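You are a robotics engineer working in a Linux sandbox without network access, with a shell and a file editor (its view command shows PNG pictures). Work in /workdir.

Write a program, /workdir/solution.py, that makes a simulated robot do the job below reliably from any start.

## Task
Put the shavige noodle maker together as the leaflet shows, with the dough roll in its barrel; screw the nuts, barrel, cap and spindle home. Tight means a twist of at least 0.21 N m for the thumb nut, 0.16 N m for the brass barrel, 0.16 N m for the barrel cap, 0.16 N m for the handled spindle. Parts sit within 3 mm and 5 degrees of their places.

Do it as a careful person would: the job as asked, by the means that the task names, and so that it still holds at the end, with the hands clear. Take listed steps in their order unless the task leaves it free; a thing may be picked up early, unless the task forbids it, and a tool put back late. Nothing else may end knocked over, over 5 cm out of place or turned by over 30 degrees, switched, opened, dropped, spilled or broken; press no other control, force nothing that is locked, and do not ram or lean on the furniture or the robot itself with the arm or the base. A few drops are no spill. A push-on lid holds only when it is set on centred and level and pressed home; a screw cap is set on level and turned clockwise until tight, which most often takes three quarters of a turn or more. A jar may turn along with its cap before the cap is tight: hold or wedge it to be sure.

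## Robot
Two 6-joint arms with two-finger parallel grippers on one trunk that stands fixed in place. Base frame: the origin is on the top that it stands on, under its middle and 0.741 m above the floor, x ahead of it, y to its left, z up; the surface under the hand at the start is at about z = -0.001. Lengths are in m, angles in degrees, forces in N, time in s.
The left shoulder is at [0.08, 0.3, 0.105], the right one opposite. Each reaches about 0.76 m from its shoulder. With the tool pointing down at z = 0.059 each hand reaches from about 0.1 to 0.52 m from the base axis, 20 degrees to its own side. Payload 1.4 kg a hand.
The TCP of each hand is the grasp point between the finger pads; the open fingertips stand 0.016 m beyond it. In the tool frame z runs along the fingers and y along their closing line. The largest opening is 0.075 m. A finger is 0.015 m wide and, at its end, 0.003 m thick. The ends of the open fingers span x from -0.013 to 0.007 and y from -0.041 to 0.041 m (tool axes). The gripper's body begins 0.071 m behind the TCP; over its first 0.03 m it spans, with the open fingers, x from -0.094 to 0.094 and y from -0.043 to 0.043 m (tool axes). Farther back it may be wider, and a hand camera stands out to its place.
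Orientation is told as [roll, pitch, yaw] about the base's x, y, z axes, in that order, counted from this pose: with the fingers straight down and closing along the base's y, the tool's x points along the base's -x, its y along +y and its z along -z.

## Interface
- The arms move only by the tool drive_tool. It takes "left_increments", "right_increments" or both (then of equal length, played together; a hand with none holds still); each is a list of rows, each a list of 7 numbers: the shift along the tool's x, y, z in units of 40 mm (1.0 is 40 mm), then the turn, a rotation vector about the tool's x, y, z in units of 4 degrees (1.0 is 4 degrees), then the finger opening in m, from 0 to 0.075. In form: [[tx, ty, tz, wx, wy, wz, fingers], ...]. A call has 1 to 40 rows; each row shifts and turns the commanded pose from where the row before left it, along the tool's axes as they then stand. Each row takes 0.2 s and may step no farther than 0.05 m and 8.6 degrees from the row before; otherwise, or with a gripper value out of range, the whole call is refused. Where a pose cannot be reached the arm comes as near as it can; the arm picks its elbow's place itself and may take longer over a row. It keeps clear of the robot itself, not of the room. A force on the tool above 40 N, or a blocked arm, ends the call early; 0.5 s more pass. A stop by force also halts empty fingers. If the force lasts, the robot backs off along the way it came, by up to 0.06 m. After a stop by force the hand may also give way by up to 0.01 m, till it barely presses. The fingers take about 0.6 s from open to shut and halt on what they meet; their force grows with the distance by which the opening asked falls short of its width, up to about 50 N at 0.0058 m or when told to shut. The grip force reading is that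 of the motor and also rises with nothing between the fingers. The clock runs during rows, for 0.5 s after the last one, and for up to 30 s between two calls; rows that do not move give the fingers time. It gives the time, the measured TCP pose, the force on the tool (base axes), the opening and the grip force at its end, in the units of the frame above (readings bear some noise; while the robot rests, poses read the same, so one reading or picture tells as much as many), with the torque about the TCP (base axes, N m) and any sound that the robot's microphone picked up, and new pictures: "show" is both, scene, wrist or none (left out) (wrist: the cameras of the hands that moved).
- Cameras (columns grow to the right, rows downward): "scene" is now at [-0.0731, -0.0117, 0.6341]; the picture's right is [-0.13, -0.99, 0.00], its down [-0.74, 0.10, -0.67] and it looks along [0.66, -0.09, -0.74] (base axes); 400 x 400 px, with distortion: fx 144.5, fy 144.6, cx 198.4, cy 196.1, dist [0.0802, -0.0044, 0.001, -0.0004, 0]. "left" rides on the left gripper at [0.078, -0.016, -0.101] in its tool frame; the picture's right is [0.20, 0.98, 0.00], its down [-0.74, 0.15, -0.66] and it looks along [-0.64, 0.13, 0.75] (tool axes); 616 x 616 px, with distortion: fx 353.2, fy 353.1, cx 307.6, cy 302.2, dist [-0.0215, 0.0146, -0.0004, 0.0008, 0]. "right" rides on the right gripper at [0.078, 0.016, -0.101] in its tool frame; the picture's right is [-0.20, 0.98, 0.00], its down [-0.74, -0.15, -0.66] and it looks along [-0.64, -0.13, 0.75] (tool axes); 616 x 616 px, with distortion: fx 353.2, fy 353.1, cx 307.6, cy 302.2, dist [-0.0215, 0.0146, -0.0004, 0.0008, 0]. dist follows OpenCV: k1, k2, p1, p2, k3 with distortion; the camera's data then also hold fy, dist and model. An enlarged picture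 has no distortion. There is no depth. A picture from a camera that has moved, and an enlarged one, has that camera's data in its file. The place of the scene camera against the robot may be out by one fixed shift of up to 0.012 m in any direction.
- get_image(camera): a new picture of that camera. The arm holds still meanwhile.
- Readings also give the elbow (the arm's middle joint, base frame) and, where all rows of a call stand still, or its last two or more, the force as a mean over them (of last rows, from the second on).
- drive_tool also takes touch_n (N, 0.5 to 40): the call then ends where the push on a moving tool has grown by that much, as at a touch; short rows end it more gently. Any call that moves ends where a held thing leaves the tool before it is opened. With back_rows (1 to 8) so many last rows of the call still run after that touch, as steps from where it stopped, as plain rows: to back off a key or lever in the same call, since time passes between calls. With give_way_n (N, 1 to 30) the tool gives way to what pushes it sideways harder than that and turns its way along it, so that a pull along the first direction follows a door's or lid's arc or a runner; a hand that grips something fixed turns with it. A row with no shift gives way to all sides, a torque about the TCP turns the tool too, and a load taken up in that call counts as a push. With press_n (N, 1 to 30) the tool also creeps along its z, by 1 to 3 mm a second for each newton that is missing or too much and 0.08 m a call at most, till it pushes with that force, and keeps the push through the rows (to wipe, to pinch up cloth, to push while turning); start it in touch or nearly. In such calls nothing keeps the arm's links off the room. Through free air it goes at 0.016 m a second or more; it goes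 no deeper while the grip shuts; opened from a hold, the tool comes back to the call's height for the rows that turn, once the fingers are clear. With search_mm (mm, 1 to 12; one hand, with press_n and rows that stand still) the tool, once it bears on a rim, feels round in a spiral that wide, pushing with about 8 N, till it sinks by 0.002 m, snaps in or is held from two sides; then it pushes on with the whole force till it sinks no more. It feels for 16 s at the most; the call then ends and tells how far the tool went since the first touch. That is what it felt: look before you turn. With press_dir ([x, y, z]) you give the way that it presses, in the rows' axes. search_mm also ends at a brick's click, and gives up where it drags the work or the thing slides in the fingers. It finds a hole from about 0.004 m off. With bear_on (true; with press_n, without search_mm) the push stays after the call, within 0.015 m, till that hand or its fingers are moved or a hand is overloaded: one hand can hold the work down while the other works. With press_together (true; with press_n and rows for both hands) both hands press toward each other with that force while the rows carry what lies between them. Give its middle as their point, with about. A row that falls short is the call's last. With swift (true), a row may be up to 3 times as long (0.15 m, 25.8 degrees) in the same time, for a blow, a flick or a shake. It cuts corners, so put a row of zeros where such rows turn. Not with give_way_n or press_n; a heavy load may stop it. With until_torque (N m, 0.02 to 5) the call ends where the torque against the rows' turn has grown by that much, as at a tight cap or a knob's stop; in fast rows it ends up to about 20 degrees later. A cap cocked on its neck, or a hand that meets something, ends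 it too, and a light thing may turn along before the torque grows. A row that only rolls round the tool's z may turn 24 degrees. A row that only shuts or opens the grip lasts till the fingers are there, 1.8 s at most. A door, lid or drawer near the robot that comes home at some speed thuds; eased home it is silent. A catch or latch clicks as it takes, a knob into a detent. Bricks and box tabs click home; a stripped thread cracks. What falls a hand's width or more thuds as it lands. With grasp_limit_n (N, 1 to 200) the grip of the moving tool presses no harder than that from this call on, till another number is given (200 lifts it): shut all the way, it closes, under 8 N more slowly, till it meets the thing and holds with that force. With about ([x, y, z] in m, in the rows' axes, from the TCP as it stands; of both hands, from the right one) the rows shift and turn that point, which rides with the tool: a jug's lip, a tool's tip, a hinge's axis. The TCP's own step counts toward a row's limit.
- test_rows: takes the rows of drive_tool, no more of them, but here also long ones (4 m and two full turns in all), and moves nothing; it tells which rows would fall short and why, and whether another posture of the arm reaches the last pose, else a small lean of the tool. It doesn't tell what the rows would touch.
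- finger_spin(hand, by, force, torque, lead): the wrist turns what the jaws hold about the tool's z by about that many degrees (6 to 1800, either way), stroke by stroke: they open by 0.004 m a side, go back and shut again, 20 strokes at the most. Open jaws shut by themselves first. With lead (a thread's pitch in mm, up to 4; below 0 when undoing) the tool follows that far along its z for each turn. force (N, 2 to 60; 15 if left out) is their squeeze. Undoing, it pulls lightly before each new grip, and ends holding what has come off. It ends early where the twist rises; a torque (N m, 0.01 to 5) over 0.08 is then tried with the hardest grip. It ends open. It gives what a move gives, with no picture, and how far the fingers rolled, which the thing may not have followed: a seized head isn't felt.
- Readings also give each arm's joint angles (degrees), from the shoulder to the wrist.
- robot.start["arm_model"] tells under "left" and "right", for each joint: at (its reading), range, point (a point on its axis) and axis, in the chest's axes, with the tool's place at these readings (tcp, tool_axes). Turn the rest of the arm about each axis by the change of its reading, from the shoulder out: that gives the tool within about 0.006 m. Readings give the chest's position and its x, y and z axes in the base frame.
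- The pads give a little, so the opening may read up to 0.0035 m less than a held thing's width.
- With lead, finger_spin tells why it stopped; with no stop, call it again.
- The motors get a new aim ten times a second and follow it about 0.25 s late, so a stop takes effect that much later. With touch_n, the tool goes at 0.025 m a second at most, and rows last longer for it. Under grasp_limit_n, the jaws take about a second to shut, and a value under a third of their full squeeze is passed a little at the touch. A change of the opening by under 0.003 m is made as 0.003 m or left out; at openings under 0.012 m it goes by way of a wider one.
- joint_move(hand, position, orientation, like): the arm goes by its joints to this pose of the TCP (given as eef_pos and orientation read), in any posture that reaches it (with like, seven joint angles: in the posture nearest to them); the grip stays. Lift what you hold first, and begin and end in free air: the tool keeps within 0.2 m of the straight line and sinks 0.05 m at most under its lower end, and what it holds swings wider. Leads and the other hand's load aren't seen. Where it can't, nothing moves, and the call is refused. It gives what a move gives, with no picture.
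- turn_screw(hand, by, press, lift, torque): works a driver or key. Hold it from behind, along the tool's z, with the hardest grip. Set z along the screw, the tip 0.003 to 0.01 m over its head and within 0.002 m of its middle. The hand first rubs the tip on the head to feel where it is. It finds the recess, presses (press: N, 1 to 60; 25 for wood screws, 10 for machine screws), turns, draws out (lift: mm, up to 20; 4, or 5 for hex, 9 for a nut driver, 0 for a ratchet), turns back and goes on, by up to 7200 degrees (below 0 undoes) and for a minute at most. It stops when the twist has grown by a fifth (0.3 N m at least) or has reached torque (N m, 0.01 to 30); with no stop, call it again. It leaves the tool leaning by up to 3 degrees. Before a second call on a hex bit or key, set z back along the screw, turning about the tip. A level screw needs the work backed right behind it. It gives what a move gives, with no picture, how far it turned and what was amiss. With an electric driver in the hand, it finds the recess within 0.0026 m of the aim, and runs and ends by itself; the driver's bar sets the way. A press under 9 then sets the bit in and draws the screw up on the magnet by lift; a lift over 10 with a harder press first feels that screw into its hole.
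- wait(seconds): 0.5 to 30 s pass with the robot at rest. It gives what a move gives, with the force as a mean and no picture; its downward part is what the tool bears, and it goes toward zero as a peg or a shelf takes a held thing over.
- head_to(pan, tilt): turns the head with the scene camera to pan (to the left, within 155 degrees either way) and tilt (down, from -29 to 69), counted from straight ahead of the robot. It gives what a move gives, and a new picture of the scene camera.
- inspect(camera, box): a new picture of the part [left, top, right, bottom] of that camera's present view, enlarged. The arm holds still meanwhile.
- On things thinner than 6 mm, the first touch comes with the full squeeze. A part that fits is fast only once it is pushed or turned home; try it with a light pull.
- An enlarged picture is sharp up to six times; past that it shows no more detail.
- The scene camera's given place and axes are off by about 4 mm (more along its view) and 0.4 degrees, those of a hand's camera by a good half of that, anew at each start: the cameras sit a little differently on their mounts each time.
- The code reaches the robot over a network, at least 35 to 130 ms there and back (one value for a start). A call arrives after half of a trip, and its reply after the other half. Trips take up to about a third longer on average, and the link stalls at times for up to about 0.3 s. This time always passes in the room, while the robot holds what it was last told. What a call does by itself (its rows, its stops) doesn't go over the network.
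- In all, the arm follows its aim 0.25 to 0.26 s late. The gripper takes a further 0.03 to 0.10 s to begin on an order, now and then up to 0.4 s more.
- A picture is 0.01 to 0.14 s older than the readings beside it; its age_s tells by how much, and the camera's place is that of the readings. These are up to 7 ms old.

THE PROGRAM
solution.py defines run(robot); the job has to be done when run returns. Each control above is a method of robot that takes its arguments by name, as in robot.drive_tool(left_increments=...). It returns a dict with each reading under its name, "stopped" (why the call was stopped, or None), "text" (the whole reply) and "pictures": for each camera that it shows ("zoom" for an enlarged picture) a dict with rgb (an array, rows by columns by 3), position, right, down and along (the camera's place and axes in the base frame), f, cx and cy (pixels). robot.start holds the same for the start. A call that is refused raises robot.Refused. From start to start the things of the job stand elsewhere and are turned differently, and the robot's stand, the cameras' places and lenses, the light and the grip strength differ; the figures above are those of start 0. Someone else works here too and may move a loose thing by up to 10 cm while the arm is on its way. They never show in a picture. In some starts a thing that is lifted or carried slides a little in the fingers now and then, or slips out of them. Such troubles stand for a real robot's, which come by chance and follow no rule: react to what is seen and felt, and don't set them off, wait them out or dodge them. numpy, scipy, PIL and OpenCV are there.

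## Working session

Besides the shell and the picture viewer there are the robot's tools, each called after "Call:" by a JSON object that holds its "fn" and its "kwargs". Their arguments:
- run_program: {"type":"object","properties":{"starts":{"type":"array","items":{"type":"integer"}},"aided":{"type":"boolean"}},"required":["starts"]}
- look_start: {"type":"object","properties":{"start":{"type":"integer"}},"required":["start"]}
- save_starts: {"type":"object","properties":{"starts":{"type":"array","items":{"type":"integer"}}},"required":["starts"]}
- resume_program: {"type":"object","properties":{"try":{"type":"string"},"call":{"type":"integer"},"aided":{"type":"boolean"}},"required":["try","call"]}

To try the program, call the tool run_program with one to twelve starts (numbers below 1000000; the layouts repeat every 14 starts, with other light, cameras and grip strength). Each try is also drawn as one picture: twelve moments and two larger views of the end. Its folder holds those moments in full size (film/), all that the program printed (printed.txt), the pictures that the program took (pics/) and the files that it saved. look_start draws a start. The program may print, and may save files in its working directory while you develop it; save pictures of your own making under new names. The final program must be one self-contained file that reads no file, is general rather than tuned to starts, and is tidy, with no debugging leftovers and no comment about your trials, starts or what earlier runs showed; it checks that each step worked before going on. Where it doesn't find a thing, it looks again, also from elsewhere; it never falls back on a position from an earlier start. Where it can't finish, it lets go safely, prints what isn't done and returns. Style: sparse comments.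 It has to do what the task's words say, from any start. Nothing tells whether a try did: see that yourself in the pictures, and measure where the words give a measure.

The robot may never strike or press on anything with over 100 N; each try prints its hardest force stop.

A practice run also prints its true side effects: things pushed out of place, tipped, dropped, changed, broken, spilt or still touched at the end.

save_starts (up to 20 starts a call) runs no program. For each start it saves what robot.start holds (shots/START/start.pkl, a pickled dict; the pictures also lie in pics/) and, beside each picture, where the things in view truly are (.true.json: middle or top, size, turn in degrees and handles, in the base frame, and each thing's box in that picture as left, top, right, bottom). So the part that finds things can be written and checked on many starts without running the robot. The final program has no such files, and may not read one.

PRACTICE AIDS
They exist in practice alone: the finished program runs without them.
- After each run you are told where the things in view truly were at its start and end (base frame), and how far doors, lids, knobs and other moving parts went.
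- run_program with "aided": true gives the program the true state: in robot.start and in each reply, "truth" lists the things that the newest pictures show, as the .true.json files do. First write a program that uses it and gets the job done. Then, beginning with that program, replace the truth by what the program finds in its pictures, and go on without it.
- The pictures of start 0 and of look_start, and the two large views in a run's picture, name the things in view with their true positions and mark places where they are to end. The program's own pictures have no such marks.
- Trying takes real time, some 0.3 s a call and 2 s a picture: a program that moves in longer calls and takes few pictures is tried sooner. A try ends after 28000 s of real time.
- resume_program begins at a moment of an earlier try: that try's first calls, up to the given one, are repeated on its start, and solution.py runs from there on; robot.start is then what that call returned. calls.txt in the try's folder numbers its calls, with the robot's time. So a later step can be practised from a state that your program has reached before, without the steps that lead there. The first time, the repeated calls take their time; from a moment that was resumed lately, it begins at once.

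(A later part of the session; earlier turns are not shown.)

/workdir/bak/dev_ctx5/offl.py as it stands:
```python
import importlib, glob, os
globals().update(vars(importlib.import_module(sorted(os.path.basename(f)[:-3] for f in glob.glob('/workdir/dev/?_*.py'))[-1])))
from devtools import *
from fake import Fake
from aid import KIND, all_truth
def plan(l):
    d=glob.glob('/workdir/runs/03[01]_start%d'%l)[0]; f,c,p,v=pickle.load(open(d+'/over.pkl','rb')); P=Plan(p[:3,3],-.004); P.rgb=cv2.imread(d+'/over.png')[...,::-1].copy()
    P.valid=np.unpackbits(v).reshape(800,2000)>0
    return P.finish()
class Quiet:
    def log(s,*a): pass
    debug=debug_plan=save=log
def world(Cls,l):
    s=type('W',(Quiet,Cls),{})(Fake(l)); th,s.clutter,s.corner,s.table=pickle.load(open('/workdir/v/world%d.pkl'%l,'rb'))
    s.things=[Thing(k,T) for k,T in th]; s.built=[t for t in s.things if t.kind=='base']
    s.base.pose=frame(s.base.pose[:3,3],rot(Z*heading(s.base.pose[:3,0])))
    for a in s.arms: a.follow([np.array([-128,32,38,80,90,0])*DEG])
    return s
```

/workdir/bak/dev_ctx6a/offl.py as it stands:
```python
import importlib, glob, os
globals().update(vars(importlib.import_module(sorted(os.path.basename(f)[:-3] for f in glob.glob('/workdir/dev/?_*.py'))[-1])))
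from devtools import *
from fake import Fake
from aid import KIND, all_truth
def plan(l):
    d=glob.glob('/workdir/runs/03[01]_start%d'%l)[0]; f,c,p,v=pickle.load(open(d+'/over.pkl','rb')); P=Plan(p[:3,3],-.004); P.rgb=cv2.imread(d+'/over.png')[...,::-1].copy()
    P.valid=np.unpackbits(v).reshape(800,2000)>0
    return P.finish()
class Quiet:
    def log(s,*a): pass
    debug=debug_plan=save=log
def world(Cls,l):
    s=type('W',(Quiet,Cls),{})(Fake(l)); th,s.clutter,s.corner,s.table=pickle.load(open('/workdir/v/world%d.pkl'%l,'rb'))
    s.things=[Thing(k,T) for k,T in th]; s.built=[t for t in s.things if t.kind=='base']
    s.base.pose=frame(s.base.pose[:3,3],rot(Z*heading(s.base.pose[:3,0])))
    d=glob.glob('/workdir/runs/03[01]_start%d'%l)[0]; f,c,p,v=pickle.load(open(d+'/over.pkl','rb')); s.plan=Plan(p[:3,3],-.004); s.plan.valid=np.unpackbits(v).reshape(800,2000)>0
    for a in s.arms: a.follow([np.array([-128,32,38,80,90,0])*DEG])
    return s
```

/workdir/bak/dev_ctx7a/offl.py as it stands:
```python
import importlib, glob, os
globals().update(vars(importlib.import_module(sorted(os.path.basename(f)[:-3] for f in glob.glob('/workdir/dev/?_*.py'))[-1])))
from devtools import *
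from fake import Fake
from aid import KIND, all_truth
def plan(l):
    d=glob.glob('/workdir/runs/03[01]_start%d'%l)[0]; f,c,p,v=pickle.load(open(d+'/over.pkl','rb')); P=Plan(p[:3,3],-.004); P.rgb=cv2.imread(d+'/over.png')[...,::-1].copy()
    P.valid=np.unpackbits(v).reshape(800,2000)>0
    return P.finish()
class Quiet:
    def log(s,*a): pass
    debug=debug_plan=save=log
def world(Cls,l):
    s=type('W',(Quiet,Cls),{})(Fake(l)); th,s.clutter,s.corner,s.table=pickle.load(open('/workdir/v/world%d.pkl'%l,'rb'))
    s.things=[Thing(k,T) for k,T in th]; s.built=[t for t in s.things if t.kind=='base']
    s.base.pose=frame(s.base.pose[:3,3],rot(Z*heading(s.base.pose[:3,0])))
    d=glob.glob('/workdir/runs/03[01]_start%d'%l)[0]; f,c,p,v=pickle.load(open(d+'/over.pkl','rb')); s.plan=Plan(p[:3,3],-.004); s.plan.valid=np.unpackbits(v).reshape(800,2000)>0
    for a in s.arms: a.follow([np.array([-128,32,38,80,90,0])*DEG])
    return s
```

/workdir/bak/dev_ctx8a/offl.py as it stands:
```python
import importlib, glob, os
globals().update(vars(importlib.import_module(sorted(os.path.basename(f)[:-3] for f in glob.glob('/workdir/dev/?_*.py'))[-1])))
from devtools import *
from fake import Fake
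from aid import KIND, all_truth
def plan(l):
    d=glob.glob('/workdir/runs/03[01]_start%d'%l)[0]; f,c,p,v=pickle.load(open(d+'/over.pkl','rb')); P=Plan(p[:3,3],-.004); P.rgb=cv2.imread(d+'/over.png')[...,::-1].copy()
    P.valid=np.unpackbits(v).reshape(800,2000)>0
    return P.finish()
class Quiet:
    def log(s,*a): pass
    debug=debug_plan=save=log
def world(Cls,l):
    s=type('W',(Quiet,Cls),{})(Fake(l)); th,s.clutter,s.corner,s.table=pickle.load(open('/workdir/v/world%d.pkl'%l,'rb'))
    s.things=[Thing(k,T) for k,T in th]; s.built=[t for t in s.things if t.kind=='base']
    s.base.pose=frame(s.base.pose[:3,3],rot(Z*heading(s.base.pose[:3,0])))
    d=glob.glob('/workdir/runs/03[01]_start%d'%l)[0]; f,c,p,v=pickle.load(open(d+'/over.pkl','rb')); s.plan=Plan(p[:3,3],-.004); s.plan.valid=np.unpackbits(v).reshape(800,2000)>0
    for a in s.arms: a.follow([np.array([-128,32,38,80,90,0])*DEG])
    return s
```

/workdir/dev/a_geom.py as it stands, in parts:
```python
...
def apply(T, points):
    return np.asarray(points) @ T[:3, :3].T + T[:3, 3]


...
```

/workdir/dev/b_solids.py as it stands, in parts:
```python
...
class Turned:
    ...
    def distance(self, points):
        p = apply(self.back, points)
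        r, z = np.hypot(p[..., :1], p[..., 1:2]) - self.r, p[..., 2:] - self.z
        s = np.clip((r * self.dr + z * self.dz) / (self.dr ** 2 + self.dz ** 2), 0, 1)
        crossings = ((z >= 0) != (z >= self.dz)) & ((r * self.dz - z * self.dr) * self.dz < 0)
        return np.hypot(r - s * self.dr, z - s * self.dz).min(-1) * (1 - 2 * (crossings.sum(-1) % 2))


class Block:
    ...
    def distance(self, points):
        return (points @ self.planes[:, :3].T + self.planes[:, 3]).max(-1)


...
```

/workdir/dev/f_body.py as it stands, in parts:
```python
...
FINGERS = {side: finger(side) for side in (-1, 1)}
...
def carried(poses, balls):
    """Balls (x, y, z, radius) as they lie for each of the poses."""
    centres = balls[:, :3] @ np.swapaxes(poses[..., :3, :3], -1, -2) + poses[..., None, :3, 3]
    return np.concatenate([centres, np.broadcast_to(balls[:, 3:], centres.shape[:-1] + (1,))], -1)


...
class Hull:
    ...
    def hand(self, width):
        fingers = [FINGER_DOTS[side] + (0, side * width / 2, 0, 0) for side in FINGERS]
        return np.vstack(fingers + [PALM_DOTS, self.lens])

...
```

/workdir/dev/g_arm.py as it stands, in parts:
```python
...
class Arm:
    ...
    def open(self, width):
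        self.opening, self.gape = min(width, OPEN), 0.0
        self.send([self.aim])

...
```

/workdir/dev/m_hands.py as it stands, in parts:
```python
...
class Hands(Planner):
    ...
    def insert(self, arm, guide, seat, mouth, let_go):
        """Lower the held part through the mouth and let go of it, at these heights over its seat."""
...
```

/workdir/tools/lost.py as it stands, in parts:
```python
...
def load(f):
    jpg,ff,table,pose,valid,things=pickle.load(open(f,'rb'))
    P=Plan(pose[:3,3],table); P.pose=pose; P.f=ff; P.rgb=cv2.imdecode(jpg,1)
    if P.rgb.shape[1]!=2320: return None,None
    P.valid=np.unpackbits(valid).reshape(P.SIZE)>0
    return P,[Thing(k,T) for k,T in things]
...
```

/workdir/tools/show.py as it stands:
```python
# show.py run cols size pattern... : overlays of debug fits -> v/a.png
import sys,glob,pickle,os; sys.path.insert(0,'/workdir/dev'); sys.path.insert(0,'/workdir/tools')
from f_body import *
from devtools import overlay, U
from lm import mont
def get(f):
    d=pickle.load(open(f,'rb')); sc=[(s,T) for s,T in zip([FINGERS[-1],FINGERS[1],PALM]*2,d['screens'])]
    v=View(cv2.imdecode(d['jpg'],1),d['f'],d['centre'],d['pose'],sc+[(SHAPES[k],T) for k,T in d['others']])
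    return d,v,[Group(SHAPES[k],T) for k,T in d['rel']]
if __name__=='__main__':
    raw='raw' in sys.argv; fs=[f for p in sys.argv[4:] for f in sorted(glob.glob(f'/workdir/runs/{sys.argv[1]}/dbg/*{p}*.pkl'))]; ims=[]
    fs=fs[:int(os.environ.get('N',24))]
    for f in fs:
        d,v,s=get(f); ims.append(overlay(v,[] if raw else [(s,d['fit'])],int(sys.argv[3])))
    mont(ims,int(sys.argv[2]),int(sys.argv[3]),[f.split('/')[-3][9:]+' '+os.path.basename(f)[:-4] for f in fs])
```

Call:
{"fn": "run_program", "kwargs": {"starts": [212,213,214,215,216,217]}}

```text
start 212: the program ran to its end; ended at 1478 s after 953 calls; force stops 0; side effects: none; picture: runs/069_start212/film.png
truly, at the start (base frame, m): steel catch cup middle [0.297, -0.411, 0.01], turned -12.0 degrees; teak leg middle [0.455, -0.182, 0.025], turned 80.0 degrees; teak leg middle [0.162, -0.125, 0.025], turned 62.0 degrees; teak leg middle [0.224, -0.122, 0.025], turned 27.0 degrees; three-armed collar middle [0.432, -0.017, 0.005], turned 174.0 degrees; noodle sieve middle [0.065, -0.455, 0.001], turned 86.0 degrees; steamed dough roll middle [0.21, -0.551, 0.013], turned -131.0 degrees; teak piston middle [0.205, -0.461, 0.008], turned -39.0 degrees; thumb nut middle [0.223, 0.063, 0.003], turned 135.0 degrees; thumb nut middle [0.178, -0.204, 0.003], turned -64.0 degrees; thumb nut middle [0.116, -0.193, 0.003], turned -155.0 degrees; brass barrel middle [0.329, -0.124, 0.023], turned -176.0 degrees; barrel cap middle [0.343, -0.671, 0.016], turned -145.0 degrees; handled spindle middle [0.505, -0.64, 0.005], turned 174.0 degrees; chilli powder cup middle [0.431, 0.285, 0.015], turned 84.0 degrees; cardamom cup middle [0.351, 0.293, 0.015], turned 84.0 degrees
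truly, at the end (base frame, m): steel catch cup middle [0.297, -0.26, 0.022], turned 66.0 degrees; teak leg middle [0.272, -0.199, 0.037], turned 45.0 degrees; teak leg middle [0.259, -0.312, 0.037], turned -51.0 degrees; three-armed collar middle [0.289, -0.273, 0.077], turned 144.0 degrees; thumb nut middle [0.259, -0.313, 0.083], turned 52.0 degrees; thumb nut middle [0.272, -0.199, 0.083], turned 132.0 degrees; brass barrel middle [0.299, -0.259, 0.113], turned -147.0 degrees; barrel cap middle [0.299, -0.259, 0.159], turned -87.0 degrees; handled spindle middle [0.299, -0.259, 0.197], turned -6.0 degrees; tiffin tin middle [-0.031, -0.716, 0.019], turned 84.0 degrees; mustard seed cup middle [0.271, 0.301, 0.015], turned 84.0 degrees; cardamom cup middle [0.351, 0.293, 0.015], turned 84.0 degrees; round spice tin middle [0.372, 0.447, 0.028], turned -96.0 degrees; tiffin tin middle [-0.046, -0.865, 0.019], turned 84.0 degrees; cumin cup middle [0.263, 0.222, 0.015], turned 84.0 degrees; turmeric cup middle [0.343, 0.214, 0.015], turned 84.0 degrees
The noodle maker is put together.
real 2455 cpu 165 476164
94 162s TROUBLE stopped in row 5 (right hand): the held thing left the tool; the commanded pose is now the mea
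103 181s TROUBLE the cup is not where it was
259 358s TROUBLE injected drop
536 888s TROUBLE injected drop
598 958s TROUBLE the barrel is not where it was
733 1136s TROUBLE the piston does not sit right

start 213: the program ran to its end; ended at 1765 s after 1034 calls; force stops 0; side effects: none; picture: runs/069_start213/film.png
truly, at the start (base frame, m): steel catch cup middle [0.29, -0.289, 0.014], turned 165.0 degrees; teak leg middle [0.344, 0.032, 0.029], turned -99.0 degrees; teak leg middle [0.24, 0.161, 0.029], turned -42.0 degrees; teak leg middle [0.267, 0.085, 0.029], turned 17.0 degrees; three-armed collar middle [0.42, 0.146, 0.009], turned -101.0 degrees; noodle sieve middle [0.299, -0.412, 0.005], turned -77.0 degrees; steamed dough roll middle [0.434, -0.232, 0.019], turned -88.0 degrees; teak piston middle [0.099, -0.093, 0.012], turned -110.0 degrees; thumb nut middle [0.183, 0.11, 0.007], turned 104.0 degrees; thumb nut middle [0.148, -0.032, 0.007], turned 92.0 degrees; thumb nut middle [0.147, 0.195, 0.007], turned -58.0 degrees; brass barrel middle [0.189, -0.291, 0.027], turned 108.0 degrees; barrel cap middle [0.443, -0.486, 0.02], turned -107.0 degrees; handled spindle middle [0.405, -0.346, 0.038], turned 1.0 degrees; window cup lid middle [0.399, 0.293, 0.009], turned 83.0 degrees; masoor dal cup middle [0.32, 0.302, 0.019], turned 83.0 degrees
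truly, at the end (base frame, m): steel catch cup middle [0.28, -0.091, 0.026], turned -176.0 degrees; teak leg middle [0.24, -0.143, 0.041], turned -97.0 degrees; teak leg middle [0.254, -0.031, 0.041], turned -69.0 degrees; teak leg middle [0.345, -0.099, 0.041], turned -6.0 degrees; three-armed collar middle [0.297, -0.094, 0.081], turned -97.0 degrees; thumb nut middle [0.345, -0.099, 0.087], turned 56.0 degrees; thumb nut middle [0.24, -0.144, 0.087], turned 55.0 degrees; thumb nut middle [0.253, -0.031, 0.087], turned -143.0 degrees; brass barrel middle [0.28, -0.092, 0.117], turned -31.0 degrees; barrel cap middle [0.28, -0.092, 0.163], turned -64.0 degrees; handled spindle middle [0.28, -0.092, 0.201], turned 74.0 degrees; tiffin tin middle [-0.071, -0.693, 0.023], turned 83.0 degrees; tiffin tin middle [-0.054, -0.544, 0.023], turned 83.0 degrees; shallow tiffin lid middle [0.08, -0.71, 0.008], turned 83.0 degrees; tiffin tin middle [0.097, -0.561, 0.023], turned 83.0 degrees
The noodle maker is put together.
real 2620 cpu 172 476572
366 684s TROUBLE injected drop
514 974s TROUBLE stopped in row 4 (left hand): the held thing left the tool; the commanded pose is now the mea
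572 1078s TROUBLE stopped in row 5 (left hand): the held thing left the tool; the commanded pose is now the me
726 1342s TROUBLE the piston does not sit right
764 1386s TROUBLE injected drop
811 1448s TROUBLE the cap is not where it was

start 214: the program ran to its end; ended at 1858 s after 1067 calls; force stops 0; side effects: none; picture: runs/069_start214/film.png
truly, at the start (base frame, m): steel catch cup middle [0.164, -0.524, 0.006], turned 132.0 degrees; teak leg middle [0.212, 0.07, 0.021], turned 26.0 degrees; teak leg middle [0.011, -0.119, 0.021], turned 62.0 degrees; teak leg middle [0.124, 0.101, 0.021], turned 124.0 degrees; three-armed collar middle [0.387, -0.009, 0.001], turned -87.0 degrees; noodle sieve middle [0.259, -0.472, -0.003], turned 129.0 degrees; steamed dough roll middle [0.352, -0.438, 0.011], turned 169.0 degrees; teak piston middle [0.635, -0.596, 0.003], turned 162.0 degrees; thumb nut middle [0.096, -0.11, -0.001], turned 52.0 degrees; thumb nut middle [0.146, -0.176, -0.001], turned -76.0 degrees; thumb nut middle [0.162, -0.053, -0.001], turned 166.0 degrees; brass barrel middle [0.157, -0.409, 0.018], turned -58.0 degrees; barrel cap middle [0.435, -0.639, 0.011], turned -131.0 degrees; handled spindle middle [0.618, -0.473, 0.035], turned 64.0 degrees; chilli powder cup middle [0.341, 0.305, 0.011], turned 96.0 degrees; window cup lid middle [0.42, 0.314, 0.001], turned 96.0 degrees
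truly, at the end (base frame, m): steel catch cup middle [0.329, -0.253, 0.018], turned -152.0 degrees; teak leg middle [0.291, -0.2, 0.033], turned -20.0 degrees; teak leg middle [0.394, -0.249, 0.033], turned -14.0 degrees; teak leg middle [0.301, -0.314, 0.033], turned 4.0 degrees; three-armed collar middle [0.345, -0.253, 0.073], turned -86.0 degrees; thumb nut middle [0.291, -0.2, 0.079], turned 8.0 degrees; thumb nut middle [0.394, -0.249, 0.079], turned 53.0 degrees; thumb nut middle [0.3, -0.314, 0.079], turned 47.0 degrees; brass barrel middle [0.329, -0.255, 0.108], turned -176.0 degrees; barrel cap middle [0.329, -0.255, 0.154], turned -85.0 degrees; handled spindle middle [0.68, -0.523, 0.001], turned 126.0 degrees; round spice tin middle [0.249, 0.45, 0.024], turned -84.0 degrees; cardamom cup middle [0.261, 0.296, 0.011], turned 96.0 degrees; chilli powder cup middle [0.341, 0.305, 0.011], turned 96.0 degrees; mustard seed cup middle [0.182, 0.287, 0.011], turned 96.0 degrees; turmeric cup middle [0.27, 0.216, 0.011], turned 96.0 degrees
Stopped: the fingers do not get around the spindle.
Not done: spindle.
real 2652 cpu 459 1192800
136 210s TROUBLE injected drop
368 573s TROUBLE injected drop
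763 1280s TROUBLE injected drop
809 1351s TROUBLE no room to take the spindle that way
809 1351s TROUBLE no hand can bring the spindle to its place
869 1483s TROUBLE the fingers do not get around the spindle
931 1586s TROUBLE the fingers do not get around the spindle
996 1702s TROUBLE no room to take the spindle that way
1006 1747s TROUBLE the fingers do not get around the spindle
1066 1850s TROUBLE the fingers do not get around the spindle

start 215: the program ran to its end; ended at 1323 s after 882 calls; force stops 0; side effects: none; picture: runs/069_start215/film.png
truly, at the start (base frame, m): steel catch cup middle [0.25, -0.513, 0.005], turned -161.0 degrees; teak leg middle [0.426, -0.238, 0.02], turned -178.0 degrees; teak leg middle [0.388, -0.007, 0.02], turned -121.0 degrees; teak leg middle [0.101, -0.096, 0.02], turned 180.0 degrees; three-armed collar middle [0.375, -0.142, 0.0], turned 177.0 degrees; noodle sieve middle [0.165, -0.242, -0.004], turned -179.0 degrees; steamed dough roll middle [0.42, -0.699, 0.008], turned -137.0 degrees; teak piston middle [0.144, -0.652, 0.003], turned -137.0 degrees; thumb nut middle [0.514, -0.095, -0.002], turned 51.0 degrees; thumb nut middle [0.207, -0.071, -0.002], turned -141.0 degrees; thumb nut middle [0.173, -0.385, -0.002], turned 74.0 degrees; brass barrel middle [0.331, -0.619, 0.018], turned -23.0 degrees; barrel cap middle [0.066, -0.524, 0.011], turned -158.0 degrees; handled spindle middle [0.554, -0.653, 0.0], turned -67.0 degrees; chilli powder cup middle [0.388, 0.212, 0.01], turned 88.0 degrees; round spice tin middle [0.317, 0.369, 0.023], turned -92.0 degrees
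truly, at the end (base frame, m): steel catch cup middle [0.299, -0.339, 0.017], turned -113.0 degrees; teak leg middle [0.364, -0.343, 0.032], turned 160.0 degrees; teak leg middle [0.263, -0.396, 0.032], turned -174.0 degrees; teak leg middle [0.267, -0.281, 0.032], turned 121.0 degrees; three-armed collar middle [0.289, -0.354, 0.072], turned 147.0 degrees; thumb nut middle [0.364, -0.343, 0.078], turned 26.0 degrees; thumb nut middle [0.267, -0.282, 0.078], turned 153.0 degrees; thumb nut middle [0.262, -0.396, 0.078], turned 105.0 degrees; brass barrel middle [0.298, -0.34, 0.108], turned -83.0 degrees; barrel cap middle [0.298, -0.34, 0.154], turned -81.0 degrees; handled spindle middle [0.298, -0.34, 0.193], turned 58.0 degrees; round spice tin middle [0.317, 0.369, 0.023], turned -92.0 degrees; cardamom cup middle [0.308, 0.214, 0.01], turned 88.0 degrees; mustard seed cup middle [0.228, 0.216, 0.01], turned 88.0 degrees; chilli powder cup middle [0.388, 0.212, 0.01], turned 88.0 degrees; turmeric cup middle [0.306, 0.134, 0.01], turned 88.0 degrees
The noodle maker is put together.
real 2235 cpu 165 464916
365 563s TROUBLE injected drop
540 834s TROUBLE injected drop

start 216: the program ran to its end; ended at 1512 s after 914 calls; force stops 0; side effects: none; picture: runs/069_start216/film.png
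truly, at the start (base frame, m): steel catch cup middle [0.195, -0.223, 0.013], turned -37.0 degrees; teak leg middle [0.253, 0.198, 0.028], turned 39.0 degrees; teak leg middle [0.207, 0.166, 0.028], turned -175.0 degrees; teak leg middle [0.149, 0.069, 0.028], turned -129.0 degrees; three-armed collar middle [0.373, 0.209, 0.008], turned -74.0 degrees; noodle sieve middle [0.134, -0.064, 0.004], turned 77.0 degrees; steamed dough roll middle [0.376, -0.408, 0.016], turned 177.0 degrees; teak piston middle [0.198, -0.319, 0.01], turned -166.0 degrees; thumb nut middle [0.092, 0.182, 0.006], turned 137.0 degrees; thumb nut middle [0.451, 0.062, 0.006], turned -53.0 degrees; thumb nut middle [0.141, 0.12, 0.006], turned 67.0 degrees; brass barrel middle [0.309, -0.208, 0.025], turned 12.0 degrees; barrel cap middle [0.369, -0.335, 0.018], turned 101.0 degrees; handled spindle middle [0.458, -0.271, 0.007], turned -93.0 degrees; window cup lid middle [0.377, 0.356, 0.008], turned 91.0 degrees; spindle holder middle [0.471, -0.312, 0.016], turned 91.0 degrees
truly, at the end (base frame, m): steel catch cup middle [0.31, -0.041, 0.025], turned -40.0 degrees; teak leg middle [0.277, 0.016, 0.04], turned 10.0 degrees; teak leg middle [0.278, -0.097, 0.04], turned -158.0 degrees; three-armed collar middle [0.327, -0.04, 0.08], turned -89.0 degrees; thumb nut middle [0.277, 0.016, 0.086], turned -86.0 degrees; thumb nut middle [0.278, -0.098, 0.086], turned 13.0 degrees; brass barrel middle [0.311, -0.04, 0.115], turned -157.0 degrees; barrel cap middle [0.311, -0.04, 0.161], turned 153.0 degrees; handled spindle middle [0.311, -0.04, 0.2], turned 110.0 degrees; tiffin tin middle [0.043, -0.684, 0.021], turned 91.0 degrees; tiffin tin middle [0.04, -0.534, 0.021], turned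 91.0 degrees
The noodle maker is put together.
real 2323 cpu 138 481088
184 318s TROUBLE injected drop
479 894s TROUBLE injected drop
614 1090s TROUBLE injected drop
676 1171s TROUBLE the piston does not sit right

start 217: the program ran to its end; ended at 1584 s after 940 calls; force stops 0; side effects: none; picture: runs/069_start217/film.png
truly, at the start (base frame, m): steel catch cup middle [0.142, -0.109, 0.013], turned 3.0 degrees; teak leg middle [0.161, 0.021, 0.028], turned 36.0 degrees; teak leg middle [0.234, 0.156, 0.028], turned -38.0 degrees; teak leg middle [0.202, -0.123, 0.028], turned 86.0 degrees; three-armed collar middle [0.389, 0.185, 0.008], turned -48.0 degrees; noodle sieve middle [0.376, -0.274, 0.004], turned 32.0 degrees; steamed dough roll middle [0.482, -0.058, 0.016], turned 60.0 degrees; thumb nut middle [0.198, 0.098, 0.006], turned -78.0 degrees; thumb nut middle [0.134, 0.246, 0.006], turned -115.0 degrees; thumb nut middle [0.056, 0.124, 0.006], turned 172.0 degrees; brass barrel middle [0.286, -0.172, 0.036], turned 86.0 degrees; barrel cap middle [0.274, -0.257, 0.019], turned -161.0 degrees; handled spindle middle [0.497, -0.364, 0.008], turned -87.0 degrees; window cup lid middle [0.404, 0.362, 0.008], turned 91.0 degrees; masoor dal cup middle [0.324, 0.361, 0.018], turned 91.0 degrees; spindle holder middle [0.506, -0.308, 0.016], turned 104.0 degrees
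truly, at the end (base frame, m): steel catch cup middle [0.333, -0.034, 0.025], turned -114.0 degrees; teak leg middle [0.3, 0.022, 0.04], turned -58.0 degrees; teak leg middle [0.299, -0.091, 0.04], turned 83.0 degrees; three-armed collar middle [0.35, -0.034, 0.08], turned -90.0 degrees; thumb nut middle [0.3, -0.091, 0.086], turned -118.0 degrees; thumb nut middle [0.299, 0.023, 0.086], turned -162.0 degrees; brass barrel middle [0.333, -0.034, 0.116], turned 86.0 degrees; barrel cap middle [0.333, -0.034, 0.162], turned -121.0 degrees; handled spindle middle [0.333, -0.034, 0.2], turned 108.0 degrees; tiffin tin middle [0.059, -0.675, 0.022], turned 91.0 degrees; tiffin tin middle [0.057, -0.525, 0.022], turned 91.0 degrees
The noodle maker is put together.
real 2467 cpu 139 442756
217 347s TROUBLE injected drop
630 1104s TROUBLE injected drop
```

```bash
cd /workdir && awk '$1>=745' runs/069_start214/log.txt | grep -v -E "examined|arrived" | cut -c1-170 | head -120
```

```text
749 1242s strain cap 0.74 83.35
749 1242s stroke -0.39 57.8 [ 0.11  0.92 12.68] [-8.2  0.1 -0.5] [-0.19 -0.92  0.74]
752 1245s    target barrel score 0.77 seen 0.34 [ 0.7   1.21  0.75 -0.24 -0.15  0.  ]
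752 1245s    gauge cap score 0.78 seen 1.00 [-0.33  0.17 -0.12  0.13 -0.34  0.  ]
752 1245s height -0.09
752 1245s SAVE 13
752 1245s STEP 13 spindle
752 1245s move spindle goal 1 lean 30.0 16.6 cost 10.59 3.13 8.65 0.0
755 1265s    check spindle score 0.66 seen 0.85 [ 0.63  1.34 -0.78  1.26 -0.14  1.63]
757 1267s    check spindle score 0.57 seen 0.78 [-0.36 -0.09  0.12 -0.1   0.25 -0.14]
757 1267s miss [-0.15  0.5  -1.32 -0.27  0.37 -0.14]
758 1269s miss [-0.3  -0.8  -0.42  0.45 -0.34  0.53]
759 1271s shut 15.0
763 1280s TROUBLE injected drop
800 1308s found spindle 0.87 [ 678.47 -521.21    4.66] [0.81 0.58 0.03]
806 1326s identify spindle 11.08 [ 683.77 -521.72    2.29] 89.98 [-1. -3.  9. 11.]
806 1326s move spindle stop 1 lean -112.5 12.0 cost 25.64 3.06 32.65 28.54
809 1351s    check spindle score 0.58 seen 0.95 [-0.84  1.69 -0.41 -2.18  1.18 -0.02]
809 1351s TROUBLE no room to take the spindle that way
809 1351s TROUBLE no hand can bring the spindle to its place
845 1409s found spindle 0.88 [ 732.85 -493.79    0.16] [-0.82 -0.58 -0.05]
849 1420s identify spindle 5.48 [ 729.08 -487.85   -0.29] 89.69 [-5. -5.  5.  5.]
849 1420s found spindle 0.78 [ 621.87 -475.42   36.85] [ 0.05 -0.07  1.  ]
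855 1432s identify spindle -2.57 [ 635.17 -489.25    3.5 ] 90.11 [-3. -3. -3. -3.]
855 1432s found spindle 0.68 [ 676.82 -520.5     2.86] [0.79 0.61 0.03]
859 1444s identify spindle 10.74 [ 683.35 -521.02    1.74] 89.96 [-1. -4.  9. 11.]
859 1444s move spindle stop 1 lean 130.0 12.0 cost 39.22 3.12 37.15 27.87
861 1476s    check spindle score 0.75 seen 1.00 [-0.45  0.67 -1.15  0.1  -0.07 -0.05]
863 1478s    check spindle score 0.74 seen 0.79 [-0.09  0.04  0.06 -0.17  0.04  0.15]
863 1478s miss [-0.95 -0.44 -4.85  0.06  0.46  0.06]
864 1479s miss [-0.86  0.2  -5.58  0.21  0.77  0.19]
865 1480s miss [-0.43  0.56 -4.73  0.24  1.14  0.17]
866 1480s miss [-0.36 -0.12 -4.87  0.19  1.83  0.27]
867 1481s miss [-0.26 -0.27 -5.64  0.55  2.6   0.17]
868 1482s miss [-0.47 -0.36 -5.04  0.22  1.11 -0.31]
869 1483s TROUBLE the fingers do not get around the spindle
906 1511s found spindle 0.77 [ 620.19 -474.87   36.94] [ 0.01 -0.05  1.  ]
910 1524s identify spindle -2.64 [ 623.44 -479.91   42.06] 5.34 [-3. -3. -4. -3.]
910 1524s found spindle 0.64 [ 725.52 -488.94    3.24] [-0.81 -0.59  0.02]
914 1531s identify spindle 5.53 [ 728.42 -487.6     3.95] 91.73 [-5. -5.  6.  5.]
914 1531s found spindle 0.57 [ 674.47 -518.66    6.61] [0.81 0.58 0.07]
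920 1545s identify spindle 11.21 [ 684.75 -520.32    3.33] 92.3 [-3. -4. 10. 11.]
920 1545s move spindle stop 1 lean 132.5 12.0 cost 20.96 3.11 37.63 27.87
922 1578s    check spindle score 0.73 seen 1.00 [-2.75 -1.51 -4.61  2.04 -1.46  0.7 ]
925 1581s    check spindle score 0.72 seen 0.78 [ 0.99 -0.31  0.79 -0.11 -0.09  0.15]
925 1581s miss [-0.6   1.85 -4.98  0.35  0.58  0.34]
926 1582s miss [-0.61  0.84 -5.33  0.39  1.23  0.13]
927 1583s miss [-0.67  0.46 -5.21  0.18  1.74  0.44]
928 1584s miss [-0.37  0.08 -4.66  0.39  2.35  0.39]
929 1584s miss [ 0.31  0.66 -4.91  0.51  2.63  0.46]
930 1585s miss [ 0.27  0.34 -4.9   0.2   1.16 -0.14]
931 1586s TROUBLE the fingers do not get around the spindle
970 1617s found spindle 0.69 [ 620.26 -475.16   36.92] [ 0.01 -0.06  1.  ]
974 1630s identify spindle -1.89 [ 643.16 -487.32   28.52] 10.67 [-2. -2. -2. -3.]
974 1630s found spindle 0.56 [ 620.2  -473.09   36.99] [ 0.01 -0.01  1.  ]
980 1640s identify spindle -1.86 [ 622.65 -476.85   40.48] 8.86 [-2. -2. -2. -3.]
980 1640s found spindle 0.51 [ 726.94 -489.83    2.65] [-0.81 -0.59  0.  ]
984 1647s identify spindle 5.64 [ 728.38 -487.7     2.63] 90.63 [-5. -5.  6.  6.]
988 1656s found spindle 0.56 [ 682.77 -519.42    1.56] [0.81 0.58 0.02]
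994 1665s identify spindle 11.13 [ 683.57 -521.79    2.81] 90.02 [-4. -4. 11. 11.]
994 1665s move spindle stop 1 lean -112.5 12.0 cost 29.37 3.06 32.65 27.92
996 1702s    check spindle score 0.59 seen 0.93 [-0.03  1.87  0.68 -3.13  0.92 -0.06]
996 1702s TROUBLE no room to take the spindle that way
996 1702s move spindle stop 1 lean 130.0 12.0 cost 52.81 3.12 37.15 27.87
998 1740s    check spindle score 0.73 seen 1.00 [-0.6  -0.82 -2.96  3.37 -0.99  0.2 ]
1000 1742s    check spindle score 0.72 seen 0.80 [-0.31 -0.39 -0.09 -0.13  0.04  0.04]
1000 1742s miss [-1.21 -0.85 -4.83 -0.23  0.4  -0.16]
1001 1743s miss [-1.12 -0.65 -5.28 -0.14  0.7   0.02]
1002 1744s miss [-0.88 -0.66 -5.31 -0.05  1.22  0.24]
1003 1745s miss [-0.58 -0.05 -5.41  0.3   1.53  0.36]
1004 1746s miss [-0.67 -0.93 -5.74  0.51  2.26  0.01]
1005 1746s miss [-0.48 -1.11 -5.45  0.47  2.71  0.25]
1006 1747s TROUBLE the fingers do not get around the spindle
1040 1774s found spindle 0.57 [ 620.26 -473.56   36.98] [ 0.01 -0.02  1.  ]
1044 1787s identify spindle -2.08 [ 632.89 -471.52    3.88] 89.13 [-3. -2. -2. -2.]
1044 1787s found spindle 0.56 [ 620.09 -473.58   36.99] [ 0.01 -0.02  1.  ]
1050 1798s identify spindle -2.19 [ 618.16 -477.92   47.47] 5.01 [-2. -2. -2. -3.]
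1050 1798s found spindle 0.48 [ 669.31 -512.07    5.91] [0.7  0.71 0.05]
1056 1811s identify spindle 10.57 [ 683.08 -520.96    1.73] 89.99 [-3. -4.  9. 11.]
1056 1811s move spindle stop 1 lean 127.5 12.0 cost 54.7 3.12 36.65 27.87
1058 1843s    check spindle score 0.74 seen 1.00 [-0.15  0.17 -1.2   0.07 -0.08 -0.1 ]
1060 1845s    check spindle score 0.72 seen 0.82 [-0.4  -1.06 -0.06 -0.07  0.01  0.07]
1060 1845s miss [-0.47 -1.56 -4.75  0.03 -0.    0.11]
1061 1846s miss [-0.91 -0.97 -5.33  0.33  0.47  0.19]
1062 1847s miss [-0.42 -0.23 -5.25  0.68  0.95  0.5 ]
1063 1848s miss [-0.2  -0.97 -5.76  0.75  1.47  0.36]
1064 1849s miss [-0.8  -0.51 -5.55  1.18  2.39  0.41]
1065 1850s miss [-1.02  0.18 -5.59  1.31  2.84  0.8 ]
1066 1850s TROUBLE the fingers do not get around the spindle
```

```bash
cd /workdir && N=6 python tools/show.py 069_start214 3 500 0809_check 0861_check 0863_check 0925_check 0857_ex 0859_ex; ls runs/069_start214/dbg | grep -E "^08[05]" | tr '\n' ' '; grep -A1 -E "^(862|864|866|868|869) " runs/069_start214/calls.log | cut -c1-220; cat dev/f_body.py dev/c_shapes.py
```

```text
0802_examined_spindle.pkl 0806.plan 0806_examined_spindle.pkl 0806_plan.jpg 0809_check_spindle.pkl 0853_examined_spindle.pkl 0855_examined_spindle.pkl 0857_examined_spindle.pkl 0859.plan 0859_examined_spindle.pkl 0859_plan.jpg 862 1477.7 drive_tool {'right_increments': 5} None 
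    lag [-0.08  1.12  0.75 -0.78  0.34 -0.17] [ -2.44  -0.93 -15.49   0.09   1.09  -0.21] q [-23.  56.  58.  20.  69. -61.] F [-3.2  0.5  3.9]
--
864 1479.0 drive_tool {'right_increments': 1} None 
    lag [ 0.08  0.35  1.12 -1.12  0.59 -0.15] [-1.36 -0.27 -8.72 -0.35  0.47 -0.25] q [-23.  56.  59.  19.  69. -61.] F [ 5.1 -3.5  3.2]
--
866 1480.5 drive_tool {'right_increments': 1} None 
    lag [-0.08  0.61  1.03 -1.    0.17  0.22] [ -2.27  -0.29 -11.32   0.33   0.65  -0.33] q [-23.  55.  62.  17.  69. -61.] F [ 0.8 -1.9  3.4]
--
868 1482.0 drive_tool {'right_increments': 1} None 
    lag [-0.02  1.35 -1.1   1.24  0.13 -0.57] [ -1.2   -0.25 -10.13   0.07   1.35   0.26] q [-23.  55.  60.  19.  68. -61.] F [-12.3   5.4   0.5]
869 1482.8 drive_tool {'right_increments': 1} None 
    lag [ 0.    0.3   1.01 -0.67  0.51  0.32] [-2.71 -0.25 -8.87  0.19  0.74 -0.57] q [-23.  55.  61.  17.  69. -61.] F [ 6.5 -3.1  3. ]
from e_chain import *


def finger(side):
    tip = [(5.8, 0, 16), (5.8, 2.5, 16), (-4.7, 0, 16), (-4.7, 2.5, 16)]
    knee = [(5.9, 0, -10.7), (5.9, 7.5, -10.7), (-17.6, 0, 1.2), (-17.6, 6, 1.2)]
    root = [(12, 5.7, -52), (6.1, 24.6, -52), (-77, 5.7, -52), (-77, 19.7, -52)]
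    pieces = [(tip + knee, [(0, 1), (0, 2), (1, 5), (2, 6)]), (knee + root, [(2, 6)]),
              (box((-91, 12), (5, 33), (-68, -52)), [])]
    return [Block(np.multiply(corners, (1, side, 1)), lines=lines) for corners, lines in pieces]


def beads(a, b, radius, count):
    return np.c_[np.linspace(a, b, count), np.full(count, radius)]


def dots(solids, steps):
    return np.vstack([np.insert(s.skin(step * MM), 3, step * MM / 6, 1) for s, step in zip(solids, steps)])


OPEN = 0.075
TIP = 0.012 * Z
FINGERS = {side: finger(side) for side in (-1, 1)}
PALM = [Block(box((-91, 9), (-46, 46), (-80, -60))), Block(box((-100, -12), (-32, 32), (-190, -80)))]
FINGER_DOTS = {side: dots(FINGERS[side], (6, 11, 16)) for side in FINGERS}
PALM_DOTS = dots(PALM[:1], (16,))
POLE = np.vstack([beads((0, 0, 0.02), (0, 0, 0.08), 0.062, 3), beads((0, 0, 0.1), (-0.02, 0, 0.6), 0.04, 14)])
# The robot refuses a move that, by its readings, brings these balls of a finger and of an arm's foot together.
KNUCKLES = np.array([(-2.3, 0.4, 6.7, 12), (1.4, 9.9, -34.6, 12), (-31.7, 5.1, -25.7, 13)]) * MM
FOOT = beads((0, -0.07, 0.041), (0, 0.07, 0.041), 0.042, 15)


def gripper(tool, width):
    return [(FINGERS[side], tool @ frame(Y * side * width / 2)) for side in FINGERS] + [(PALM, tool)]


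def carried(poses, balls):
    """Balls (x, y, z, radius) as they lie for each of the poses."""
    centres = balls[:, :3] @ np.swapaxes(poses[..., :3, :3], -1, -2) + poses[..., None, :3, 3]
    return np.concatenate([centres, np.broadcast_to(balls[:, 3:], centres.shape[:-1] + (1,))], -1)


def apart(a, b):
    """The least distance between two sets of balls."""
    p, q = a[..., :3], np.swapaxes(b[..., :3], -1, -2)
    squares = (p ** 2).sum(-1, keepdims=True) + (q ** 2).sum(-2, keepdims=True) - 2 * p @ q
    return (np.sqrt(np.maximum(squares, 0)) - a[..., 3:] - b[..., None, :, 3]).min((-1, -2))


class Hull:
    """The room that one arm takes up, as balls."""

    def __init__(self, chain, camera):
        self.chain = chain
        foot, shoulder, elbow, wrist, side, roll = chain.points
        self.links = [np.vstack([beads(foot * (1, 1, 0.2), foot, 0.042, 3), beads(shoulder, shoulder, 0.052, 1)]),
                      beads(shoulder, elbow, 0.04, 9),
                      np.vstack([beads(elbow, elbow + 0.06 * Z, 0.046, 3), beads(elbow + 0.06 * Z, wrist, 0.036, 9)]),
                      beads(wrist + 0.03 * X, side + 0.03 * Z, 0.043, 3),
                      beads(chain.wrist, roll + 0.03 * X, 0.036, 3)]
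        self.lens = np.vstack([beads(camera + (0.01, 0, -0.011), camera, 0.021, 1),
                               beads(camera, (-0.02, 0, -0.115), 0.009, 7),
                               beads((-0.086, 0, -0.09), (-0.086, 0, -0.105), 0.022, 2)])

    def hand(self, width):
        fingers = [FINGER_DOTS[side] + (0, side * width / 2, 0, 0) for side in FINGERS]
        return np.vstack(fingers + [PALM_DOTS, self.lens])

    def balls(self, q, hand):
        """The balls of each link and, last, those of the hand."""
        links = self.chain.links(q)
        poses = [links[..., k, :, :] for k in range(5)] + [links[..., 5, :, :] @ self.chain.home]
        return [carried(pose, balls) for pose, balls in zip(poses, self.links + [hand])]
from b_solids import *

THIRDS = [frame(R=rot(Z * a * DEG)) for a in (0, 120, 240)]
STUDS = [T @ frame((0.066, 0, 0)) for T in THIRDS]
ACROSS = frame((0, 0, 0.0665), rot(Y * np.pi / 2))
SHAPES = {
    "base": [Turned([(0, 0, 0), (84, 0, 0), (85, 1.3, .4), (85, 10, 1), (83, 12, .5), (0, 12, 0)]),
             Turned([(32.1, 12.1, .4), (36.8, 12.1, .3), (36.8, 15.3, 0), (36.2, 16, .5), (33.6, 16, .5),
                     (32.1, 14.4, .5)], flank=0)]
    + [Turned([(0, 12.1, 0), (4, 12.1, .5), (4, 77.5, 0), (0, 77.5, 0)], T, .7) for T in STUDS]
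    + [Turned([(0, 77.5, 0), (4, 77.5, 3), (4, 93, 0), (3, 95, 3), (0, 95, 0)], T, 3) for T in STUDS],
    "cup": [Turned([(0, 0, 0), (29.5, 0, .3), (31, 1.6, .5), (31, 29.2, .4), (30.4, 30, 1), (29, 30, .5),
                    (28.3, 29.2, .4), (28.3, 2.7, 0), (0, 2.7, 0)], flank=.3)],
    "leg": [Turned([(4.65, 1.5, 1), (6.15, 0, .5), (11.4, 0, .3), (12, 0.6, 1), (12, 59.3, .5), (11.4, 60, .5),
                    (6.15, 60, .5), (4.65, 58.5, 1)])],
    "collar": [Turned([(18, 0, 0), (29.7, 0.3, 1), (29.7, 8, 1), (24.6, 8, 0), (24.6, 19, .3), (24, 20, .5),
                       (22.4, 20, .3), (21.2, 19, .5), (21.2, 16, 0), (18, 16, .5)])]
    + [Turned([(4.8, 0.3, .5), (13, 0.3, 1), (13, 7.4, 1), (12.4, 8, 0), (5.4, 8, 0), (4.8, 7.4, 2)], T) for T in STUDS]
    + [Block(box((28, 57), (-8.8, 8.8), (0.3, 7.2)), T, [(0, 4), (1, 5), (2, 6), (3, 7)]) for T in THIRDS],
    "nut": [Turned([(4.4, 1, .3), (5.4, 0, .5), (8.3, 0, .5), (9, 0.7, .2), (9, 5, 0), (13.3, 5, .6), (13.85, 5.7, .3),
                    (13.85, 15.2, .2), (13.27, 16, 1), (4.85, 16, .6), (4.4, 15.4, .6)], flank=.2)],
    "sieve": [Turned([(0, 0, 0), (19.7, 0, .3), (20.7, 1, .4), (20.7, 12, 1), (17.7, 12, .5), (17.7, 3, 0), (0, 3, 0)],
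                     flank=.2)],
    "barrel": [Turned([(26, 0, .5), (29.3, 0.2, 1), (29.3, 12.3, .5), (28.6, 12.5, 0), (28.6, 15.2, 0), (27.9, 16, .5),
                       (24.5, 16.1, .5), (24.5, 74.5, 0), (24, 75, 1), (22.5, 75, .5), (21.5, 74, 1),
                       (21.5, 12, 0), (26, 12, 0)])],
    "dough": [Turned([(0, 0, 0), (15, 0, 0), (18, 3, 1), (19, 6.4, 0), (19, 32.4, 0), (18, 36, 1), (0, 36, 0)])],
    "piston": [Turned([(0, 0, 0), (19.2, 0, .3), (20.7, 1.5, 1), (20.7, 13, 1), (19.7, 14.1, .5), (0, 14.1, 0)]),
               Turned([(0, 14.1, 0), (7, 14.1, 0), (7, 24.5, 1), (6, 25.6, 1), (0, 25.6, 0)], flank=.2)],
    "cap": [Turned([(26.5, 0, .5), (29.5, 0.6, 1), (29.5, 20.3, .4), (29.1, 21, 0), (29.1, 24.2, .6), (28.5, 25, 1),
                    (12, 25, .2), (12, 40.3, .6), (11.35, 41.1, 1), (8.1, 41.1, .5), (6.6, 39.5, 1), (6.6, 21, 0),
                    (26, 21, 0)])],
    "holder": [Turned([(0, 0, 0), (25.75, 0.5, 1), (25.75, 35, 1), (24.75, 36, 0), (7.75, 36, .5), (6.75, 35, 1),
                       (6.75, 6, 0), (0, 6, 0)])],
    "spindle": [Turned([(0, -52, 0), (5, -52, 1), (7.5, -48.75, 0), (8.3, -31, 0), (7, -10, 0), (7, 10, 0),
                        (8.3, 31, 0), (7.5, 48.75, 0), (5, 52, 1), (0, 52, 0)], ACROSS),
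                Turned([(0, 0, 0), (5, 0, 1), (6, 1, 0), (6, 56.5, 0), (10, 56.5, 1), (10, 75, .5), (8, 77, .5),
                        (0, 77, 0)], flank=.7)],
    "saucer": [Turned([(0, 0, 0), (40, 0, .3), (40, 4, 1), (0, 4, 0)], flank=0)],
    "plate": [Block(box((-36, 36), (-100, 100), (0, 20)))],
}
```

View /workdir/v/a.png

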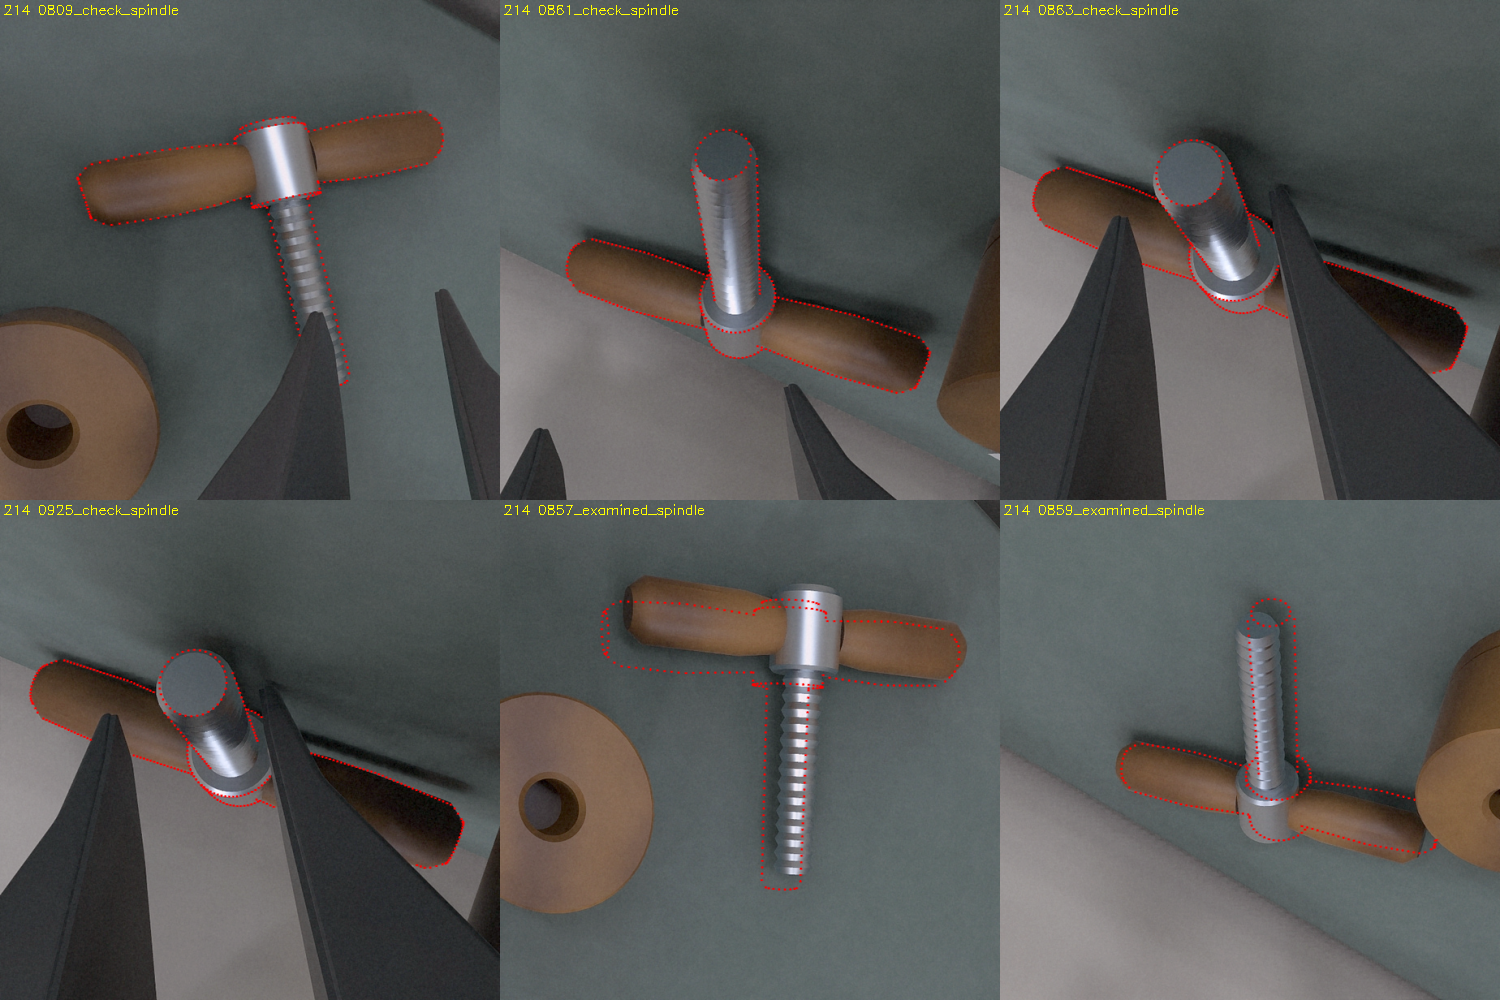

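```bash
cd /workdir && cat > /tmp/g.py <<'E'
import sys; sys.path.insert(0,'/workdir/dev')
from offl import *
st=pickle.load(open('runs/069_start214/state_13.pkl','rb')); print('table',st['table']/MM)
arm=st['arms'][1]
for n in ('0863','0925','1000','1060'):
    d=pickle.load(open('runs/069_start214/dbg/%s_check_spindle.pkl'%n,'rb'))
    tool=d['screens'][2]; T=d['fit']
    print(n,'spindle low',(apply(T,SKINS['spindle'])[:,2].min()/MM).round(1),'axis',T[:3,2].round(3),'origin',(T[:3,3]/MM).round(1),'x',T[:3,0].round(3),'tool z',tool[:3,2].round(2),'y',tool[:3,1].round(2))
    for s,S in zip((-1,1),d['screens']): print('  tips',(apply(S,FINGERS[s][0].corners)[:,2]/MM).round(1))
    b=carried(tool,arm.hull.lens); print('  lens',((b[:,2]-b[:,3])/MM).round(1)[:2], 'cam',(d['pose'][:3,3]/MM).round(1))
    for k,P in d['others']:
        b=carried(tool,arm.hull.hand(.026)); dist=np.min([s.distance(apply(inv(P),b[:,:3])) for s in SHAPES[k]],0)-b[:,3]; print('  ',k,(P[:3,3]/MM).round(),dist.min()/MM,dist.argmin(),len(b))
E
python /tmp/g.py; ls runs/069_start214/film; N=1 python tools/show.py 069_start214 1 900 0863_check raw
```

```text
table -7.4002281949784985
0863 spindle low -9.2 axis [0.8  0.59 0.  ] origin [ 651.8 -543.2    0.6] x [ 0.59 -0.8  -0.05] tool z [ 0.73  0.1  -0.67] y [-0.52  0.71 -0.46]
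  tips [ 4.6  5.8 10.7 11.8 22.6 26.1 28.1 30.8]
  tips [-7.4 -8.6 -1.4 -2.6 10.5  7.  16.  13.2]
  lens [ 9.6 19.9] cam [ 549.1 -582.    28.6]
   holder [ 620. -473.   -8.] 2.2004020435889764 325 454
0925 spindle low -8.7 axis [0.8  0.59 0.  ] origin [ 651.7 -544.5    1.1] x [ 0.59 -0.8  -0.05] tool z [ 0.75  0.12 -0.65] y [-0.52  0.71 -0.47]
  tips [ 5.2  6.4 11.5 12.7 22.4 25.9 28.8 31.7]
  tips [-6.9 -8.1 -0.6 -1.8 10.3  6.8 16.7 13.9]
  lens [ 4.3 15.2] cam [ 548.8 -588.    23.9]
   holder [ 620. -473.   -8.] 4.524524283207937 319 454
1000 spindle low -9.3 axis [0.8  0.59 0.  ] origin [ 651.6 -543.9    0.5] x [ 0.59 -0.8  -0.05] tool z [ 0.73  0.1  -0.67] y [-0.53  0.71 -0.46]
  tips [ 4.4  5.5 10.5 11.6 22.3 25.8 27.9 30.7]
  tips [-7.6 -8.7 -1.5 -2.6 10.4  6.9 15.9 13.2]
  lens [ 9.2 19.5] cam [ 549.4 -582.9   28.2]
   holder [ 620. -473.   -8.] 2.821715148614134 325 454
1060 spindle low -9.3 axis [0.81 0.59 0.  ] origin [ 651.6 -544.7    0.5] x [ 0.59 -0.8  -0.05] tool z [ 0.71  0.07 -0.7 ] y [-0.53  0.72 -0.46]
  tips [ 4.4  5.5 10.  11.2 23.1 26.6 27.5 30.2]
  tips [-7.6 -8.7 -1.9 -3.1 11.2  7.7 15.5 12.7]
  lens [16.  25.7] cam [ 548.2 -579.1   34.3]
   holder [ 620. -473.   -8.] 1.2106396379697382 325 454
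00_0s.png
01_66s.png
02_112s.png
03_196s.png
04_281s.png
05_451s.png
06_624s.png
07_915s.png
08_1071s.png
09_1344s.png
10_1578s.png
11_1858s.png
```

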